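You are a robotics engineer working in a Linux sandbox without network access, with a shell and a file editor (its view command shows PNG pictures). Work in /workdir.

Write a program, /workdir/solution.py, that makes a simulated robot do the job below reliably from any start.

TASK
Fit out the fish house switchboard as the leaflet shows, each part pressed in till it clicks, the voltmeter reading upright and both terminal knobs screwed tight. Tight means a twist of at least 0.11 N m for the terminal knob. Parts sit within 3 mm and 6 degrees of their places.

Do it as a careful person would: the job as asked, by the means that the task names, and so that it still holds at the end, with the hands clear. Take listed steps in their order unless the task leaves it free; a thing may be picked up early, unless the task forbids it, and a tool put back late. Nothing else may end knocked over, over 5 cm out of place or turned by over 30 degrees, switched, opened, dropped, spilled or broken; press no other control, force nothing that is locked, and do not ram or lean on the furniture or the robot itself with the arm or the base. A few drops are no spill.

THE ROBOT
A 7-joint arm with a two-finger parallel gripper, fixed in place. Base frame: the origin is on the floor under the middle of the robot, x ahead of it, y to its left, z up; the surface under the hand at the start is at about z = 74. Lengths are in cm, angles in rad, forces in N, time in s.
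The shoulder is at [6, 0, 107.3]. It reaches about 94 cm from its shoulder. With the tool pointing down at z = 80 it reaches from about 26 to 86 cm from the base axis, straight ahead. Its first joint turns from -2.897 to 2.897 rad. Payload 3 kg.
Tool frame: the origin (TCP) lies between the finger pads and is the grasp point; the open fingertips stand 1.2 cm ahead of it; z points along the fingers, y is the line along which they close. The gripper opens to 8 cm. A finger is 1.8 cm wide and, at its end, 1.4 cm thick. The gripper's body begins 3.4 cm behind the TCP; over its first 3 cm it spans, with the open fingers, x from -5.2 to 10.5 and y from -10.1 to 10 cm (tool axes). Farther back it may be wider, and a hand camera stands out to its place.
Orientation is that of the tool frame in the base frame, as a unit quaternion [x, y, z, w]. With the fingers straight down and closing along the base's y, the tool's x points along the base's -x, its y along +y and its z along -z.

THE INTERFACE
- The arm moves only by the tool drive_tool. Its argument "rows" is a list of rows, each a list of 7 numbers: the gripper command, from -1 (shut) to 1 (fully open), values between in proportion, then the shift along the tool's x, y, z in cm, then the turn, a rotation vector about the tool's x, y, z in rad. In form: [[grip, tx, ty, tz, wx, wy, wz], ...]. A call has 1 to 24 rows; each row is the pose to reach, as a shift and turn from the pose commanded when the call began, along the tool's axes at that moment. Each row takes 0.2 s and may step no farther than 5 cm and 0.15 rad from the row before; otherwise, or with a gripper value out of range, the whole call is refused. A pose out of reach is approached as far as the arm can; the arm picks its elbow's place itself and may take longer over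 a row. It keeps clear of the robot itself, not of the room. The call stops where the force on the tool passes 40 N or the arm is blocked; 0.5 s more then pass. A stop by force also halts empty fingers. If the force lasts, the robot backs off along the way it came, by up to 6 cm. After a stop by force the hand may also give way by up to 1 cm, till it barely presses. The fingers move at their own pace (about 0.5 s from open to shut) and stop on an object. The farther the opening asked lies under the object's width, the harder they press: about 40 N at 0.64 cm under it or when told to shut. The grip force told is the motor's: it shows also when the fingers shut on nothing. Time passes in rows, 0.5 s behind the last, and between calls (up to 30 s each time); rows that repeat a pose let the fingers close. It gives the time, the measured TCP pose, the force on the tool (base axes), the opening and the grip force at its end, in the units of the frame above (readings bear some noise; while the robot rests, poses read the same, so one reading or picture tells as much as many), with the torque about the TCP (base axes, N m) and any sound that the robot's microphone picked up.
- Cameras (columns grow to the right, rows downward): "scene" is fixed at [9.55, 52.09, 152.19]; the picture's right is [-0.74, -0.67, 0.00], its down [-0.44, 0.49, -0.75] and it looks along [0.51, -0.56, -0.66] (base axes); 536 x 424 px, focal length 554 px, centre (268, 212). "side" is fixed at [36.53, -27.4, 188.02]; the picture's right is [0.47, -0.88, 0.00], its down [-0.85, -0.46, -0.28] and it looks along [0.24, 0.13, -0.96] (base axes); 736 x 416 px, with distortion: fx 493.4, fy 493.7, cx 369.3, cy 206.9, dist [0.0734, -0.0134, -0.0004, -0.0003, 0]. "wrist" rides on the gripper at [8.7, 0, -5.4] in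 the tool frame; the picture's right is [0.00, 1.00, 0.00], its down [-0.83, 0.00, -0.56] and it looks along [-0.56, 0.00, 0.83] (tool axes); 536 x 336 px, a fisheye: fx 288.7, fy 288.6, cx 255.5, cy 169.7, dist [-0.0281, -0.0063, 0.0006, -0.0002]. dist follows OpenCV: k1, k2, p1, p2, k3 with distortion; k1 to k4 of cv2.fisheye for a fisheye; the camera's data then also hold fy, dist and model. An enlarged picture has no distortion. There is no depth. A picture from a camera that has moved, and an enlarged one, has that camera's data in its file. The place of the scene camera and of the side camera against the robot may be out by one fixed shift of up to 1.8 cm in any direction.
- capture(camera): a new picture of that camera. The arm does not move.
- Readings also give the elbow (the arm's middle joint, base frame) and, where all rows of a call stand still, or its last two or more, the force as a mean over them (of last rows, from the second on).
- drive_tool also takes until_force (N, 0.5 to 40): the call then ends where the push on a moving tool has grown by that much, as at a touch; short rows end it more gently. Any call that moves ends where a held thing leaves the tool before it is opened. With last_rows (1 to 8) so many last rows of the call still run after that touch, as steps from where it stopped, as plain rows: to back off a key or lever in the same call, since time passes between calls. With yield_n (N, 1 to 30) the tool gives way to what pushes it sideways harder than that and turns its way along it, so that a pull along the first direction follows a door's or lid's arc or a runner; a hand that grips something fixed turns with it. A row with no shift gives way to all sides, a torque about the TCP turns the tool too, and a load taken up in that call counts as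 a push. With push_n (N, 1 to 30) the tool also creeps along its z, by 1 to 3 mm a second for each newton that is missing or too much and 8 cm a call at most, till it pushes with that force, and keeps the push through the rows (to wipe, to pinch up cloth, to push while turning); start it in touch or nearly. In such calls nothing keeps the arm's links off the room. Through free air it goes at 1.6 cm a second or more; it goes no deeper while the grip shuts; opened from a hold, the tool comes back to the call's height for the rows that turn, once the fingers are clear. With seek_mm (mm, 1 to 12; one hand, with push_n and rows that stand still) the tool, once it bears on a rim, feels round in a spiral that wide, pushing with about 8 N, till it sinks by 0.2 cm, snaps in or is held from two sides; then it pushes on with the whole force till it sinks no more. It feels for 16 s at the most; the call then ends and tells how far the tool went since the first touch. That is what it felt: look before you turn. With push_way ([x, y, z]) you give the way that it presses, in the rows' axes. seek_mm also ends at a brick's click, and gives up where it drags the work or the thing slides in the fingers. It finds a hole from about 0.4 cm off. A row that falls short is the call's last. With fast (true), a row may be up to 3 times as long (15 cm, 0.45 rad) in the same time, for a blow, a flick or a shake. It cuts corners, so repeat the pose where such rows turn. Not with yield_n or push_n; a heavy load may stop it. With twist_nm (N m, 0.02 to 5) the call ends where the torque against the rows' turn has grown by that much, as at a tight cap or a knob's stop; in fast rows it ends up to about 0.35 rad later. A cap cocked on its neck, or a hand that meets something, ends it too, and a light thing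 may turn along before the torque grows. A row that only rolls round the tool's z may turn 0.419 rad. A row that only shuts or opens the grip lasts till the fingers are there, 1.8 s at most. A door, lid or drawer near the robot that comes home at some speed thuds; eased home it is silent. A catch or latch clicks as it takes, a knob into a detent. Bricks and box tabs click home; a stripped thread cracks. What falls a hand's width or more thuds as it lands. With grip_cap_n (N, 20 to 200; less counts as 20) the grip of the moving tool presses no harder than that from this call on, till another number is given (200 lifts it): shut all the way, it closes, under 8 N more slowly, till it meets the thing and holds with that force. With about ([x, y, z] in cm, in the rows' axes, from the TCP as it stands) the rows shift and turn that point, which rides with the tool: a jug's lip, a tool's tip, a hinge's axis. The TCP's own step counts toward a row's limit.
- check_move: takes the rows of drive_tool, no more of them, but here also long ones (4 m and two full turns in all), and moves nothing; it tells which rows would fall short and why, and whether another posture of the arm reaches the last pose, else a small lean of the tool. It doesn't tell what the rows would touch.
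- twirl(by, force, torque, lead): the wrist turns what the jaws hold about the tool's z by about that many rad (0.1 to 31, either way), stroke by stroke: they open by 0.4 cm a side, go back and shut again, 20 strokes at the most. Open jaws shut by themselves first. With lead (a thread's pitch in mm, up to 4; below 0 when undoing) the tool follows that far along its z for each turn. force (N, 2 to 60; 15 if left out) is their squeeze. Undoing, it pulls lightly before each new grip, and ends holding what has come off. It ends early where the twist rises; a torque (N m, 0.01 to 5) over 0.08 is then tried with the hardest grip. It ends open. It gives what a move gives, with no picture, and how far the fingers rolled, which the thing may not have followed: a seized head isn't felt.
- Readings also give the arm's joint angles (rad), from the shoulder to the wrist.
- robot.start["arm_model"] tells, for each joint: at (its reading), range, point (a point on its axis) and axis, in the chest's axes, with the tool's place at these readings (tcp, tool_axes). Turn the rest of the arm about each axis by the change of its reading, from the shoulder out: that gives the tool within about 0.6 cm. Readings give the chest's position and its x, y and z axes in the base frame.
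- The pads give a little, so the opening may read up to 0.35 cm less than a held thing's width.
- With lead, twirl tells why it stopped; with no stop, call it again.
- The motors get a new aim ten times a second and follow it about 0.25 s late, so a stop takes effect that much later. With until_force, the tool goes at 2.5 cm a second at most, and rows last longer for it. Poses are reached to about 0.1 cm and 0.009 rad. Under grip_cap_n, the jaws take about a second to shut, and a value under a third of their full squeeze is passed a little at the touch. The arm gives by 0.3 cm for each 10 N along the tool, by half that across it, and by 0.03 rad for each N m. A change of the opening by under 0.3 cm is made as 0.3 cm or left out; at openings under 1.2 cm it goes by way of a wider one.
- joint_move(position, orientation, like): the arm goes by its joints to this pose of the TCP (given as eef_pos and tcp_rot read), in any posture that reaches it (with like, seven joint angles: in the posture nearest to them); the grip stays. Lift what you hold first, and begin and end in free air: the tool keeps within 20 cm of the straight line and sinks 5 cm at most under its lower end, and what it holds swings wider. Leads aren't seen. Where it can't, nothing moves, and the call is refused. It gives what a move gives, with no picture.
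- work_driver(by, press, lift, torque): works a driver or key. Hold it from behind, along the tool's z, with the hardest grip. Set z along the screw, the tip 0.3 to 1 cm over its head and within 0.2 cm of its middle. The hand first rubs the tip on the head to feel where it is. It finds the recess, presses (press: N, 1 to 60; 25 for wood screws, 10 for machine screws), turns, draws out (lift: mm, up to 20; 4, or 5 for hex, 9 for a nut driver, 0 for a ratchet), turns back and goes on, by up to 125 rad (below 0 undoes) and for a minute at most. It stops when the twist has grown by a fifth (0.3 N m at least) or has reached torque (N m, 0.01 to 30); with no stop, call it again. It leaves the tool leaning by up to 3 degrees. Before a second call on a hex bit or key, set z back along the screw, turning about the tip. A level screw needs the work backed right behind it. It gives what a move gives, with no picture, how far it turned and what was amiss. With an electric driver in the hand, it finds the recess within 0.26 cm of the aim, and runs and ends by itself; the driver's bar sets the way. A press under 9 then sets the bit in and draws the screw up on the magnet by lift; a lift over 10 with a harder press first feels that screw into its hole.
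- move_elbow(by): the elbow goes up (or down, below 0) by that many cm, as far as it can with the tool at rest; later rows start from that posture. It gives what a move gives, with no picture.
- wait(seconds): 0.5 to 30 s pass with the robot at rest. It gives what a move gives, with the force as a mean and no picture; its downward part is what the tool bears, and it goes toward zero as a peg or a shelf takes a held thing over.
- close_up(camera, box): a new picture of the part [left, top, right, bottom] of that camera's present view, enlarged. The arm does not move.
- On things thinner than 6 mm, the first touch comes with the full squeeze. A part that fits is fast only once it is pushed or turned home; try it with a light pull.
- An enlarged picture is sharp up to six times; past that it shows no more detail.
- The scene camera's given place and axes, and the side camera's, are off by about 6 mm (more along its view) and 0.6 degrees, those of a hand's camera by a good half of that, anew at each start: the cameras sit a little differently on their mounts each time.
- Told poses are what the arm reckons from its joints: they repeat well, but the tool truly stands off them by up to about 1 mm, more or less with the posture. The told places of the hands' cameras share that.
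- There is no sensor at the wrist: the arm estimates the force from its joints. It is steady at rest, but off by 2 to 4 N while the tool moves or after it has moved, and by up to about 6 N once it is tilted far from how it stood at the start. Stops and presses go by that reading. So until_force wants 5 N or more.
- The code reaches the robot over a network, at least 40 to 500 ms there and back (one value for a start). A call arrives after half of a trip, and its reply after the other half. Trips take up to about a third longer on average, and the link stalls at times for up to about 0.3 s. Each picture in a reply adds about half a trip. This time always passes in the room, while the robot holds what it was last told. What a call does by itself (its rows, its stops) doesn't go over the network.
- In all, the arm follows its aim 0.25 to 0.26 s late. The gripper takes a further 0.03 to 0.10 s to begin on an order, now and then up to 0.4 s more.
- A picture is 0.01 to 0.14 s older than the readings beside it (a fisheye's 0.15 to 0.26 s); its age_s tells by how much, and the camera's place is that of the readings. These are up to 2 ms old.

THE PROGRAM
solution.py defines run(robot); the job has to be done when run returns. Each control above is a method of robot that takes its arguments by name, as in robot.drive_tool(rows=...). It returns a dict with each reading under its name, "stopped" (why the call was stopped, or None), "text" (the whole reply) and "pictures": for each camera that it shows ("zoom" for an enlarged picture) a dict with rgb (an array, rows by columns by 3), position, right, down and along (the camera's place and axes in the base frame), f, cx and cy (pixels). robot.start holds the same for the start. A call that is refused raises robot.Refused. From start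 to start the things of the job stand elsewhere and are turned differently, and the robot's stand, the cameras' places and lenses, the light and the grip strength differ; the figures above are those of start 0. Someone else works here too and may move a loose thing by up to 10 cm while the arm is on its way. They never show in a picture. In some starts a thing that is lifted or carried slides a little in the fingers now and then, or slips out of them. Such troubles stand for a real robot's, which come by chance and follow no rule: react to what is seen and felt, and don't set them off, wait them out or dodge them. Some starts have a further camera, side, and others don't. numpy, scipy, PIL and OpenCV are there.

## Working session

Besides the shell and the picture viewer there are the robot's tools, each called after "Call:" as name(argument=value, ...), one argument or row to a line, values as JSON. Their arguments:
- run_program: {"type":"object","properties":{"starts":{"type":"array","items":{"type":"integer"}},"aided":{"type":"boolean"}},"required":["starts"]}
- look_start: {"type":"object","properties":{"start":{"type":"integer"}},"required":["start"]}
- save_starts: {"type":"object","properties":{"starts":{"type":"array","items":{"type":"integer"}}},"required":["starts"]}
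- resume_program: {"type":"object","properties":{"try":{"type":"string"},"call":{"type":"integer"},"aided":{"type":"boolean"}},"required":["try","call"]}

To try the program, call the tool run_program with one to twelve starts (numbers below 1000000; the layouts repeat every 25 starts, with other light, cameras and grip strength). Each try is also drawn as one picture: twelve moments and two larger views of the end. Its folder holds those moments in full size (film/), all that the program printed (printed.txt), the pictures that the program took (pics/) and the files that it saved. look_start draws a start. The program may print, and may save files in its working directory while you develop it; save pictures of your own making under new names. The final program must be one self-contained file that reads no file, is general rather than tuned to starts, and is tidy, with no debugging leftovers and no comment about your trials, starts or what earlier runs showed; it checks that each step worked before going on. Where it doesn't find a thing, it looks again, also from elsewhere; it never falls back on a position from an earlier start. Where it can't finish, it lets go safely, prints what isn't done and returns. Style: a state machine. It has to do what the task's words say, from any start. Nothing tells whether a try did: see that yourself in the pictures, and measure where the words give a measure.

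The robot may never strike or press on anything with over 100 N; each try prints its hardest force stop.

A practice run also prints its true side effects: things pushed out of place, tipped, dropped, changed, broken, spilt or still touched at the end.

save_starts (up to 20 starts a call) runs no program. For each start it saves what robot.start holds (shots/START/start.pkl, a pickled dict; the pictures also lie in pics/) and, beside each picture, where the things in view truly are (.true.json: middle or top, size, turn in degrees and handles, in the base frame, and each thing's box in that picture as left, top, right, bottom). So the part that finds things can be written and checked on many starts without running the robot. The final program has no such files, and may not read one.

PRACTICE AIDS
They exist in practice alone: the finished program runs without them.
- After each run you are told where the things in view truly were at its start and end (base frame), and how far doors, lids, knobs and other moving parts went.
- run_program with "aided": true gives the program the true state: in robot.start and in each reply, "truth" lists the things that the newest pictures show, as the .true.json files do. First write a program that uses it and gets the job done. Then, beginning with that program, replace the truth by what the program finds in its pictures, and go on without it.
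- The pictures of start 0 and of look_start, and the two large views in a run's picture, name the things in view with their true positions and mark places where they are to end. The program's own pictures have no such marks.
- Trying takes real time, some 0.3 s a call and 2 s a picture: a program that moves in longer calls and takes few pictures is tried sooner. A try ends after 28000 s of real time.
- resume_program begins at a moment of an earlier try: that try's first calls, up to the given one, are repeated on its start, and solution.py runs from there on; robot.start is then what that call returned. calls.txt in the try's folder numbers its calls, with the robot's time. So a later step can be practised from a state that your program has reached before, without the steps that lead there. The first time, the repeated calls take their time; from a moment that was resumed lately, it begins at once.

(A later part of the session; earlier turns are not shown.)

```bash
cd /workdir && sed -n 90,201p src/a_geom.py
```

```text
        self.radius = np.linalg.norm(self.points - self.middle, axis=1).max()
        onward = np.roll(rings, -1, axis=1)
        sides = np.cross(onward[:-1] - rings[:-1], rings[1:] - rings[:-1]).reshape(-1, 3)
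        cap = np.cross(rings[0], onward[0]).sum(0)
        normals = unit(np.vstack([sides, cap, cap]))
        anchors = np.vstack([rings[:-1].reshape(-1, 3), rings[0, 0], rings[-1, 0]])
        self.normals = normals * np.sign(((anchors - self.middle) * normals).sum(1))[:, None]
        self.offsets = (anchors * self.normals).sum(1)

        index = np.arange(levels * corners).reshape(levels, corners)
        walls = index[:-1]
        below = np.vstack([np.full(corners, len(sides)), walls])
        above = np.vstack([walls, np.full(corners, len(sides) + 1)])
        around = np.stack([index, np.roll(index, -1, 1), below, above], -1)
        upward = np.stack([walls, index[1:], np.roll(walls, 1, 1), walls], -1)
        self.is_print = np.linalg.norm(rings[-1].mean(0) - rings[0].mean(0)) < 0.02
        self.edges = around[-1] if self.is_print else np.vstack([around.reshape(-1, 4), upward.reshape(-1, 4)])

    def moved(self, transform, paint=None):
        out = copy.copy(self)
        out.paint, out.axes = paint or self.paint, transform[:3, :3] @ self.axes
        out.points, out.middle = apply(transform, self.points), apply(transform, self.middle)
        out.normals = self.normals @ transform[:3, :3].T
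        out.offsets = self.offsets + out.normals @ transform[:3, 3]
        return out

    def hit(self, origin, rays):
        """How far each ray runs before it enters the body (infinite for a miss)."""
        out = np.full(len(rays), np.inf)
        gap = self.middle - origin
        near = gap @ gap - (rays @ gap) ** 2 < self.radius ** 2
        slope = rays[near] @ self.normals.T
        reach = (self.offsets - self.normals @ origin) / np.where(np.abs(slope) < 1e-9, 1e-9, slope)
        enter = np.where(slope <= -1e-9, reach, -np.inf).max(1)
        leave = np.where(slope > -1e-9, reach, np.inf).min(1)
        out[near] = np.where((enter < leave) & (enter > 0), enter, np.inf)
        return out


def prism(outline, low, high, paint, fillet=0.0):
    outline = np.asarray(outline, float)
    return Solid([np.c_[outline, np.full(len(outline), z)] for z in (low, high)], paint, fillet)


def box(at, size, low, high, paint, fillet=0.0):
    return prism(np.add(at, np.multiply([(-1, -1), (1, -1), (1, 1), (-1, 1)], size) / 2), low, high, paint, fillet)


def lathe(at, profile, paint, corners=32):
    """A round body from its (radius, height) pairs."""
    angles = np.arange(corners) * 2 * np.pi / corners
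    circle = np.c_[np.cos(angles), np.sin(angles)]
    return Solid([np.c_[np.add(at, r * circle), np.full(corners, z)] for r, z in profile], paint)


def patch(at, size, height, paint):
    """A flat print: a rectangle, or a disc where the size is one number."""
    if np.ndim(size) == 0:
        return lathe(at, [(size / 2, height), (size / 2, height + 0.004)], paint)
    return box(at, size, height, height + 0.004, paint)


def moved(solids, transform, paint=None):
    return [solid.moved(transform, paint) for solid in solids]


def cast(solids, origin, rays):
    """For each ray, the index of the first solid that it meets (or -1) and the distance."""
    depths = np.array([solid.hit(origin, rays) for solid in solids])
    depth = depths.min(0)
    return np.where(np.isfinite(depth), depths.argmin(0), -1), depth


FAR = 3.0


class Blocks:
    """The boxes round some solids, for telling how near other boxes come to them."""

    def __init__(self, solids, grown=0.0):
        solids = [solid for solid in solids if not solid.is_print]
        low, high = (np.array([end(solid.points @ solid.axes, 0) for solid in solids]) for end in (np.min, np.max))
        self.axes, self.middles = np.array([solid.axes for solid in solids]), (low + high) / 2
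        self.halves = (high - low) / 2 + grown
        self.poses = poses_from((self.axes @ self.middles[:, :, None])[:, :, 0], self.axes)

    def gaps(self, poses, halves):
        """For each row of boxes, a lower bound of its distance from the nearest block, FAR at the most."""
        count, each = poses.shape[:2]
        poses, halves = poses.reshape(-1, 4, 4), np.broadcast_to(halves, (count, each, 3)).reshape(-1, 3)
        offsets = (poses[:, :3, 3] @ np.hstack(self.axes)).reshape(-1, len(self.middles), 3) - self.middles
        near = (np.abs(offsets) - self.halves).max(2) < np.linalg.norm(halves, axis=1)[:, None] + FAR
        theirs, mine = np.nonzero(near)
        own = poses[theirs, :3, :3].transpose(0, 2, 1) @ self.axes[mine]
        ways = unit(np.concatenate([np.broadcast_to(np.eye(3), own.shape), own]
                                   + [np.cross(axis, own) + 1e-6 * axis for axis in np.eye(3)], 1))
        apart = (np.abs(ways @ offsets[theirs, mine, :, None]) - np.abs(ways) @ self.halves[mine, :, None]
                 - np.abs(ways @ own.transpose(0, 2, 1)) @ halves[theirs, :, None])
        gaps = np.full(count, FAR)
        np.minimum.at(gaps, theirs // each, apart.max((1, 2)))
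        return gaps

    def gaps_to(self, others, frames):
        """The same for other blocks, carried in each of the frames."""
        return self.gaps(frames[:, None] @ others.poses, others.halves)

    def lowest(self, frames):
        """The height of the lowest corner, with the blocks carried in each of the frames."""
        ups = (frames[:, None] @ self.poses)[:, :, 2]
        return (ups[:, :, 3] - (np.abs(ups[:, :, :3]) * self.halves).sum(2)).min(1)
```

```bash
cd /workdir && wc -l src/*.py && cat tmp/dev.sh && ls runs | tail -30
```

```text
   201 src/a_geom.py
   204 src/b_models.py
   345 src/c_vision.py
   107 src/d_arm.py
   153 src/e_hand.py
   209 src/f_room.py
   222 src/g_finding.py
   319 src/h_planner.py
   137 src/i_scout.py
   424 src/j_job.py
  2321 total
cd /workdir; cat src/*.py exp/dev.py > solution.py; for l in "$@"; do echo "$l" >> solution.py; done; python -m pyflakes solution.py 2>/dev/null | head; python -c "import ast;ast.parse(open('solution.py').read())"
036_start52
036_start53
036_start54
036_start55
036_start56
036_start57
036_start58
036_start59
037_start52
038_start59
039_start50
039_start56
040_start100
040_start101
040_start102
040_start103
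040_start104
040_start105
040_start106
040_start107
040_start108
040_start109
040_start110
040_start111
041_start50
041_start51
041_start53
041_start54
041_start57
041_start59
```

```bash
cd /workdir && cat src/g_finding.py src/i_scout.py
```

```text
# ---------------------------------------------------------------- finding things

SURE = 0.72

# How a dropped part lodges in the mouth of a hole: its lean, and how far aside of and over that mouth its middle lies.
LODGINGS = {"round": ((56, 0.55, 1.1),), "rocker": ((8, 0.25, 0.7), (12, 0.2, 1.1))}


def find_board(view, bench):
    """The board's pose in a wide picture, or None."""
    middle = view.on_level(view.centre - (0, 0.1 * view.f), bench + BOARD_HEIGHT)[0]
    attitudes = [pose(middle[2] * Z) @ turn(Z, yaw) for yaw in range(0, 360, 6)]
    match = best_of(search(view, [solid for solid in BOARD if solid.radius > 1], attitudes, middle, 36, 0.6))
    board, fit = refine(BOARD, [view], match.pose, on_a_level(1, 5, 0.5), 1.0, spacing=0.3)
    return board if fit.support > 0.55 and fit.length > 100 else None


def calibrate(lens, room, views, reach, height_spread):
    """Fits the camera's seating and the board's pose together, and tells how well they agree with the pictures."""
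    seating, board = lens.seating, room.board
    fit = align(BOARD, views, lambda x, view: inverse(view.told @ seating @ nudge(x[:6])) @ about(board, (0, 0, 0), x[6:]),
                [0.6] * 3 + [0.012] * 3 + on_a_level(1, 3, height_spread), reach, spacing=0.25)
    lens.seating, room.board = seating @ nudge(fit.values[:6]), about(board, (0, 0, 0), fit.values[6:])
    return fit.support


def find_leaflet(view, room):
    """The leaflet's pose behind the board, or None."""
    attitudes = [pose(room.bench * Z) @ turn(Z, heading(room.board[:3, 0]) + yaw) for yaw in range(-24, 25, 3)]
    match = best_of(search(view, LEAFLET_FOOT, attitudes, room.on_bench(0, 20), 20, 0.6,
                           hidden_by=moved(BOARD, room.board)))
    leaflet, fit = refine(LEAFLET, [view], match.pose, on_a_level(1, 3), 1.0, spacing=0.4)
    return leaflet if fit.support > 0.5 and fit.length > 25 else None


def find_rack(view, room):
    """The likeliest pose of the rack, which is told from the bench only by its slits, of which one may be hidden."""
    step, middle = 0.15, view.on_level(view.centre, room.bench + RACK_HEIGHT)[0]
    rgb, shown = view.flatten(middle, 30, step, room.fixtures(rack=False))
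    timber = cv2.blur(tones_of(rgb)[..., 0] * shown, (21, 21)) > 0.75
    slits = cv2.morphologyEx(np.log(rgb.sum(2) + 30), cv2.MORPH_BLACKHAT, np.ones((5, 5), np.uint8))
    slits = cv2.dilate(slits, np.ones((3, 3), np.uint8)) * timber
    best = Match(0.08, 0, None)
    for yaw in range(0, 180, 2):
        marks = apply(turn(Z, yaw), [(x + dx, y, 0) for x, y in RACK_SLOTS for dx in (-0.5, 0, 0.5)])
        shown = np.array([np.roll(slits, -np.round(mark[1::-1] / step).astype(int), (0, 1)) for mark in marks])
        scores = np.partition(shown.reshape(len(RACK_SLOTS), 3, *slits.shape).min(1), 1, axis=0)[:2].mean(0)
        _, score, _, where = cv2.minMaxLoc(cv2.blur(scores, (3, 3)))
        if score > best.score:
            best = Match(score, 0, pose(middle + (*(np.array(where) - len(scores) // 2) * step, 0)) @ turn(Z, yaw))
    return best.pose


def foreign_pixels(view, room):
    """Which pixels look at the bench from near enough, and which of those show something else."""
    pixels = np.indices(view.shape)[::-1].reshape(2, -1).T
    spots = view.on_level(pixels, room.bench)
    near = np.linalg.norm(spots - view.eye, axis=1) < min(55, 2.2 * (view.eye[2] - room.bench))
    within = (np.abs(apply(inverse(room.board), spots)[:, :2]) < BENCH_HALF).all(1)
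    looked = (near & within).reshape(view.shape) & view.open_pixels(room.fixtures(rack=False))
    looked = ndimage.binary_erosion(looked, iterations=3)
    return looked, looked & ndimage.binary_opening(tones_of(view.colours())[..., 0] < 0.5, np.ones((3, 3)))


def blobs(view, mask, level):
    """The middle and the radius of each patch of the mask that is large enough for a part."""
    labels, count = ndimage.label(ndimage.binary_closing(mask, iterations=2))
    found = []
    for label in range(1, count + 1):
        spots = view.on_level(np.argwhere(labels == label)[:, ::-1], level)
        middle = spots.mean(0)
        if len(spots) * (np.linalg.norm(middle - view.eye) / view.f) ** 2 > 0.4:
            found.append((middle, np.linalg.norm(spots - middle, axis=1).max()))
    return found


def in_plain_view(view, middle, radius):
    """Whether a patch is seen steeply enough, with room round it that neither the hand nor the frame cuts off."""
    ring = view.project(middle + (radius + 0.6) * np.array([X, Y, -X, -Y, 0 * X])).astype(int)
    return (angle_between(view.eye - middle, Z) < 46 and ring.min() >= 0 and ring.max() < min(view.shape)
            and ring[-1, 1] > view.centre[1] - 0.7 * view.f and view.open_pixels()[ring[:, 1], ring[:, 0]].all())


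def marks_of(kind):
    """Points spread over the dark prints on a part's face."""
    marks = []
    for solid in kind.solids:
        if solid.paint in ("ink", "red print"):
            a, b, c, d = solid.points[4:]
            marks += [a + along * (d - a) + across * (b - a + along * (c - d - b + a))
                      for along in np.linspace(0.1, 0.9, 5) for across in (0.25, 0.5, 0.75)]
    return np.array(marks)


def turned_to_marks(view, kind, guess):
    """A round part's pose, turned about its axis till its prints lie on the darkest spots."""
    marks = marks_of(kind)
    if not kind.is_round or not len(marks) or angle_between(guess[:3, 2], view.eye - guess[:3, 3]) > 70:
        return guess
    turns = [guess @ turn(Z, yaw) for yaw in range(0, kind.repeat, 2)]
    where = view.project(np.array([apply(turned, marks) for turned in turns])).astype(np.float32)
    return turns[np.log(cv2.remap(view.colours(1.5)[..., 1], where, None, cv2.INTER_LINEAR) + 8).sum(1).argmin()]


def right_way_round(view, kind, guess):
    """A pose turned end for end where need be. A knob has a dark hole in its foot, and a cover dark letters on its top."""
    slant = angle_between(guess[:3, 2], view.eye - apply(guess, kind.middle))
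    if abs(slant - 90) < 20:
        return guess
    spots = [[(x, y, kind.top * (slant < 90)) for x in np.linspace(-0.6, 0.6, 41)] for y in np.linspace(-0.2, 0.2, 9)]
    where = view.project(apply(guess, np.array(spots))).astype(np.float32)
    light = cv2.remap(view.colours(), where, None, cv2.INTER_LINEAR).max(2) + 4
    on_both_sides = np.minimum(np.maximum.accumulate(light, 1), np.maximum.accumulate(light[:, ::-1], 1)[:, ::-1])
    dip = np.percentile(light / on_both_sides, 10)
    shows_top = dip < 0.85 if kind.family == "cover" else dip > 0.52
    return guess if shows_top == (slant < 90) else guess @ pose(kind.top * Z) @ UPSIDE_DOWN


def settle(view, kind, guess, spread, reach, others):
    """A part's pose near a guess, and the share of its outline that is found there."""
    turned = right_way_round if kind.family in ("knob", "cover") else turned_to_marks
    for stage in (reach, 0.1):
        guess, fit = refine(kind.solids, [view], turned(view, kind, guess), spread, stage,
                            middle=kind.middle, spacing=kind.radius / 20, blockers=lambda _: others)
    return guess, fit.support * min(1, fit.length / (2 * kind.radius))


def rough_matches(view, kind, middle, reach, level, others):
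    """The best few matches of each way in which a kind of part can rest on a level near a point."""
    for rest in kind.rests:
        standing = abs(rest[2, 2]) > 0.9
        attitudes = [pose(level * Z) @ turn(Z, yaw) @ rest for yaw in range(0, (kind.repeat or 1) if standing else 360, 10)]
        centre = view.on_level(view.project(middle), level + 1.3 * apply(rest, kind.middle)[2])[0]
        matches = search(view, kind.solids, attitudes, centre, max(reach, 0.8 * kind.radius),
                         max(0.06, kind.radius / 25), hidden_by=others)
        scores = np.array([match.score for match in matches])
        peaks = np.flatnonzero((scores >= np.roll(scores, 1)) & (scores >= np.roll(scores, -1)))
        yield from (matches[i] for i in peaks[np.argsort(-scores[peaks])][:1 if standing and kind.is_round else 4])


def seated_matches(view, kind, seat, others):
    """The best matches of a part that lies loosely in a seat, or is lodged askew in its mouth."""
    higher = [solid for solid in others if solid.points[:, 2].max() > seat[2, 3] + kind.top]
    showing = [solid for solid in kind.solids if solid.middle[2] > 0]
    mouth = pose(seat[2, 3] * Z, seat[:3, :3])
    yield search(view, showing, [raised(mouth, kind.catch)], apply(seat, kind.top * Z), 0.2, 0.08, higher)[0]
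    for lean, aside, height in LODGINGS.get(kind.family, ()):
        lodged = pose((aside, 0, height)) @ turn(Y, lean)
        attitudes = [mouth @ turn(Z, yaw) @ lodged @ turn(Z, -yaw) @ pose(-kind.middle) for yaw in range(0, 360, 10)]
        yield best_of(search(view, kind.solids, attitudes, apply(seat, (height + 0.5) * Z), 0.1, 0.08, higher))


def best_guess(view, guesses, others, lean=0.002):
    """The part that the best of some rough matches settles into, and the share of its outline that is found.

    It is free to lean by about that many rad from the way it was guessed to rest.
    """
    best, best_merit = (None, 0.0), 0.0
    for kind, match in sorted(guesses, key=lambda guess: -guess[1].score)[:14]:
        if match.score > max(0.2, best_merit):
            reach = max(0.4, kind.radius / 5) if lean > 0.1 else 0.25
            spread = [max(0.3, 0.7 * reach)] * 2 + [max(0.03, 0.42 * lean * kind.radius), lean, lean, 0.18]
            found, support = settle(view, kind, match.pose, spread, reach, others)
            if support > 0.55 and match.score * support ** 2 > best_merit:
                best, best_merit = (Part(kind, found), support), match.score * support ** 2
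    return best


def recognise(view, room, middle, reach, kinds, others):
    """The part that best explains what shows near a point, or None. It may lean on one of the other solids."""
    guesses = []
    for level in room.levels_at(view, middle):
        higher = [solid for solid in others if solid.points[:, 2].max() > level + 0.7]
        areas = view.flat_tones(middle, reach + 1, 0.1, higher).sum((0, 1)) * 0.1 ** 2
        guesses += [(kind, match) for kind in kinds if areas[TONES.index(kind.colour)] > 0.25
                    for match in rough_matches(view, kind, middle, reach, level, higher)
                    if match.share > 0.4 and room.bears(Part(kind, match.pose))]
    part, support = best_guess(view, guesses, others)
    in_seats = [(kind, match) for kind in kinds for seat in room.open_seats(kind)
                if np.linalg.norm((seat[:3, 3] - middle)[:2]) < reach + 1
                for match in seated_matches(view, kind, seat, others) if match.share > 0.55]
    seated_part, seated_support = best_guess(view, in_seats, others, lean=0.08)
    if seated_support > max(support - 0.1, SURE - 0.12):
        return seated_part
    if support < SURE and others:
        leaning_part, better = best_guess(view, guesses, others, lean=0.3)
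        if better > SURE + 0.08 and Blocks(others).gaps_to(Blocks(leaning_part.hull), np.eye(4)[None])[0] < 0.2:
            return leaning_part
    return part if support >= SURE or not room.is_over_board(middle) else None


def centred(held, kind, width):
    """A part's pose in the tool's frame, once the jaws have pushed it to their middle and squared it up."""
    if width is None:
        return held
    across = Y if kind.is_round else max((side * held[:3, axis] for axis in (0, 1) for side in (1, -1)), key=Y.__matmul__)
    middle = apply(held, kind.middle)
    squared = pose(middle) @ nudge(np.r_[0, 0, 0, np.cross(across, Y)]) @ pose(-middle) @ held
    return pose(-middle[1] * Y) @ squared


def seen_in_hand(view, kind, expected):
    """The pose of the part that the jaws hold, in the tool's frame, and the share of its outline that is found.

    Where it doesn't show as expected, it is also looked for as if it had slid down between the pads.
    """
    to_camera, down = inverse(view.camera) @ view.tool, -view.tool[2, :3] * (1, 0, 1)
    spread = [0.15, 0.05, 0.3, 0.01, 0.06, 0.1 if kind.is_round else 0.01]
    best, best_support = expected, 0.0
    for slide in np.arange(0, LONGEST_SLIDE, 0.35):
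        held = pose(slide * down) @ expected
        for reach in (0.3, 0.1):
            fit = align(kind.solids, [view], lambda values, _: to_camera @ about(held, kind.middle, values), spread,
                        reach, spacing=kind.radius / 25)
            held = about(held, kind.middle, fit.values)
        if not slide or fit.support > max(best_support + 0.15, SURE):
            best, best_support = held, fit.support
        if best_support > 0.8:
            break
    return best, best_support




# ---------------------------------------------------------------- keeping track of the parts

NEAR_SPOTS = [(0, 12), (33, 10), (33, -20), (0, -20), (-33, -20), (-33, 10)]
ALL_SPOTS = [(x * side, y) for y, side in ((15, 1), (-7, -1), (-27, 1)) for x in (-44, -22, 0, 22, 44)]
BOARD_SPOTS = [(x, y) for y in (-4.5, 4.5) for x in (-10, 0, 10)]


class Reason(Enum):
    """Why a point is worth a look."""
    SEARCH = auto()
    PATCH = auto()
    DOUBT = auto()


class Scout:
    """Keeps what is known of the room in step with what the camera sees."""

    def __init__(self, hand, room):
        self.hand, self.room = hand, room
        self.leads, self.dismissed, self.doubted, self.rack_support = [], [], [], 0.0

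    def wanted(self):
        return Counter(kind for kind, _ in STEPS[len(self.room.fitted):])

    def missing(self):
        return self.wanted() - Counter(part.kind for part in self.room.loose)

    def knows_all(self):
        return not self.missing() and self.room.leaflet is not None and self.room.rack is not None

    def solids_near(self, point, but=None):
        known = self.room.fixtures() + [solid for part in self.room.loose if part is not but for solid in part.hull]
        return [solid for solid in known if not solid.is_print and np.linalg.norm(solid.middle - point) < solid.radius + 9]

    def next_lead(self):
        """The next point that is worth a look, and from how far; or None."""
        while self.leads:
            point, distance, reason = self.leads.pop(0)
            known = [part.middle for part in self.room.loose] + self.dismissed
            is_new = reason is not Reason.PATCH or all(np.linalg.norm((point - other)[:2]) > 3 for other in known)
            if reason is Reason.DOUBT or (is_new and not self.knows_all()):
                return point, distance
        return None

    def plan_search(self, spots, distance, board_too=False):
        self.dismissed, self.doubted = [], []
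        self.leads += [(self.room.on_bench(*spot), distance, Reason.SEARCH) for spot in spots]
        self.leads += [(apply(self.room.board, (*spot, 0)), 22, Reason.SEARCH) for spot in BOARD_SPOTS * board_too]

    def look_round(self, point):
        """Puts the surroundings of a point first among the leads, on the bench and on the board."""
        self.dismissed = []
        on_top = [apply(self.room.board, (*spot, 0)) for spot in BOARD_SPOTS]
        on_top = sorted((np.linalg.norm((spot - point)[:2]), i) for i, spot in enumerate(on_top))
        self.leads[:0] = [(np.r_[point[:2], self.room.bench], 30, Reason.DOUBT)] + [
            (apply(self.room.board, (*BOARD_SPOTS[i], 0)), 22, Reason.SEARCH) for distance, i in on_top if distance < 12]

    def measure_rack(self, guess):
        """Looks closely at a guess, and tells whether the rack is there. Of poses that agree, the surest is kept."""
        room = self.room
        others = [solid for solid in self.solids_near(guess[:3, 3]) if solid.paint != "timber"]
        view = self.hand.look(guess[:3, 3], 9)
        rack, fit = refine(RACK, [view], guess, on_a_level(0.5, 3), 0.4, blockers=lambda _: others)
        has_moved = room.rack is None or np.abs((rack - room.rack) / (0.06, 0.06, 1, 0.5)).max() > 1
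        if fit.support > (0.6 if has_moved else self.rack_support):
            room.rack, self.rack_support = rack, fit.support
        return fit.support > 0.6

    def find_fixtures(self, view):
        room = self.room
        if room.leaflet is None:
            room.leaflet = find_leaflet(view, room)
        if room.rack is None or (in_plain_view(view, room.rack[:3, 3], RACK_SIZE[0] / 2) and not self.measure_rack(room.rack)):
            guess = find_rack(view, room)
            if guess is not None:
                self.measure_rack(guess)

    def take_stock(self, point):
        """Forgets the parts that have gone from a wide picture, and takes a close look at each new patch in it."""
        room, view = self.room, self.hand.look()
        self.find_fixtures(view)
        looked, foreign = foreign_pixels(view, room)
        for part in list(room.loose):
            shadow = view.shadow_of(part.solids)
            if shadow.any() and looked[shadow].mean() > 0.9 and foreign[shadow].mean() < 0.12:
                room.loose.remove(part)
        tried = []
        while self.missing():
            known = view.shadow_of(solid for part in room.loose for solid in part.solids)
            patches = [(middle, radius) for middle, radius
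                       in blobs(view, foreign & ~ndimage.binary_dilation(known, iterations=4), room.bench + 1)
                       if radius < 9 and all(np.linalg.norm(middle - other) > 1 for other in tried)
                       and sum(np.linalg.norm(middle - other) < 2 for other in self.dismissed) < 2]
            if not patches:
                break
            middle, radius = patches[0]
            tried.append(middle)
            if not in_plain_view(view, middle, radius):
                self.leads.append((middle, 28, Reason.PATCH))
            elif not self.identify(self.hand.look(middle, max(3, radius + 1.5)), middle, 0.7 * radius, self.wanted()):
                self.dismissed.append(middle)
        if self.missing() and room.is_over_board(point):
            self.identify(self.hand.look(point, 8), point, 6, self.missing())

    def doubts(self, part):
        """How often a second look has failed to find a part in this very place."""
        return sum(np.linalg.norm(part.middle - other) < 0.4 for other in self.doubted)

    def identify(self, view, middle, reach, kinds):
        part = recognise(view, self.room, middle, max(reach, 1.5), kinds, self.solids_near(middle))
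        if part is None or self.doubts(part) > 3 or any(np.linalg.norm(part.middle - p.middle) < 1 for p in self.room.loose):
            return None
        self.room.loose.append(part)
        return part

    def look_again(self, part):
        """Takes a close look at a part's place, and returns the part that is there now, or None.

        A part that was doubted before and has since been found in the same place again is taken on trust.
        """
        view = self.hand.look(part.middle, part.kind.radius + 1.5)
        spread = [0.1, 0.1, 0.02, 0.05, 0.05, 0.05] if self.room.is_in_slot(part) else on_a_level(0.3, 10)
        found, support = settle(view, part.kind, part.pose, spread, 0.3, self.solids_near(part.middle, part))
        self.room.loose.remove(part)
        if support < SURE:
            other = self.identify(view, part.middle, 1.5, self.wanted())
            self.doubted += [part.middle] * (other is None)
            if other or self.doubts(part) < 2:
                return other
            found = part.pose
        alike = [found @ turn(Z, yaw) for yaw in range(0, 360, part.kind.repeat or 360)]
        self.room.loose.append(Part(part.kind, max(alike, key=lambda other: other[:3, 0] @ part.pose[:3, 0])))
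        return self.room.loose[-1]
```

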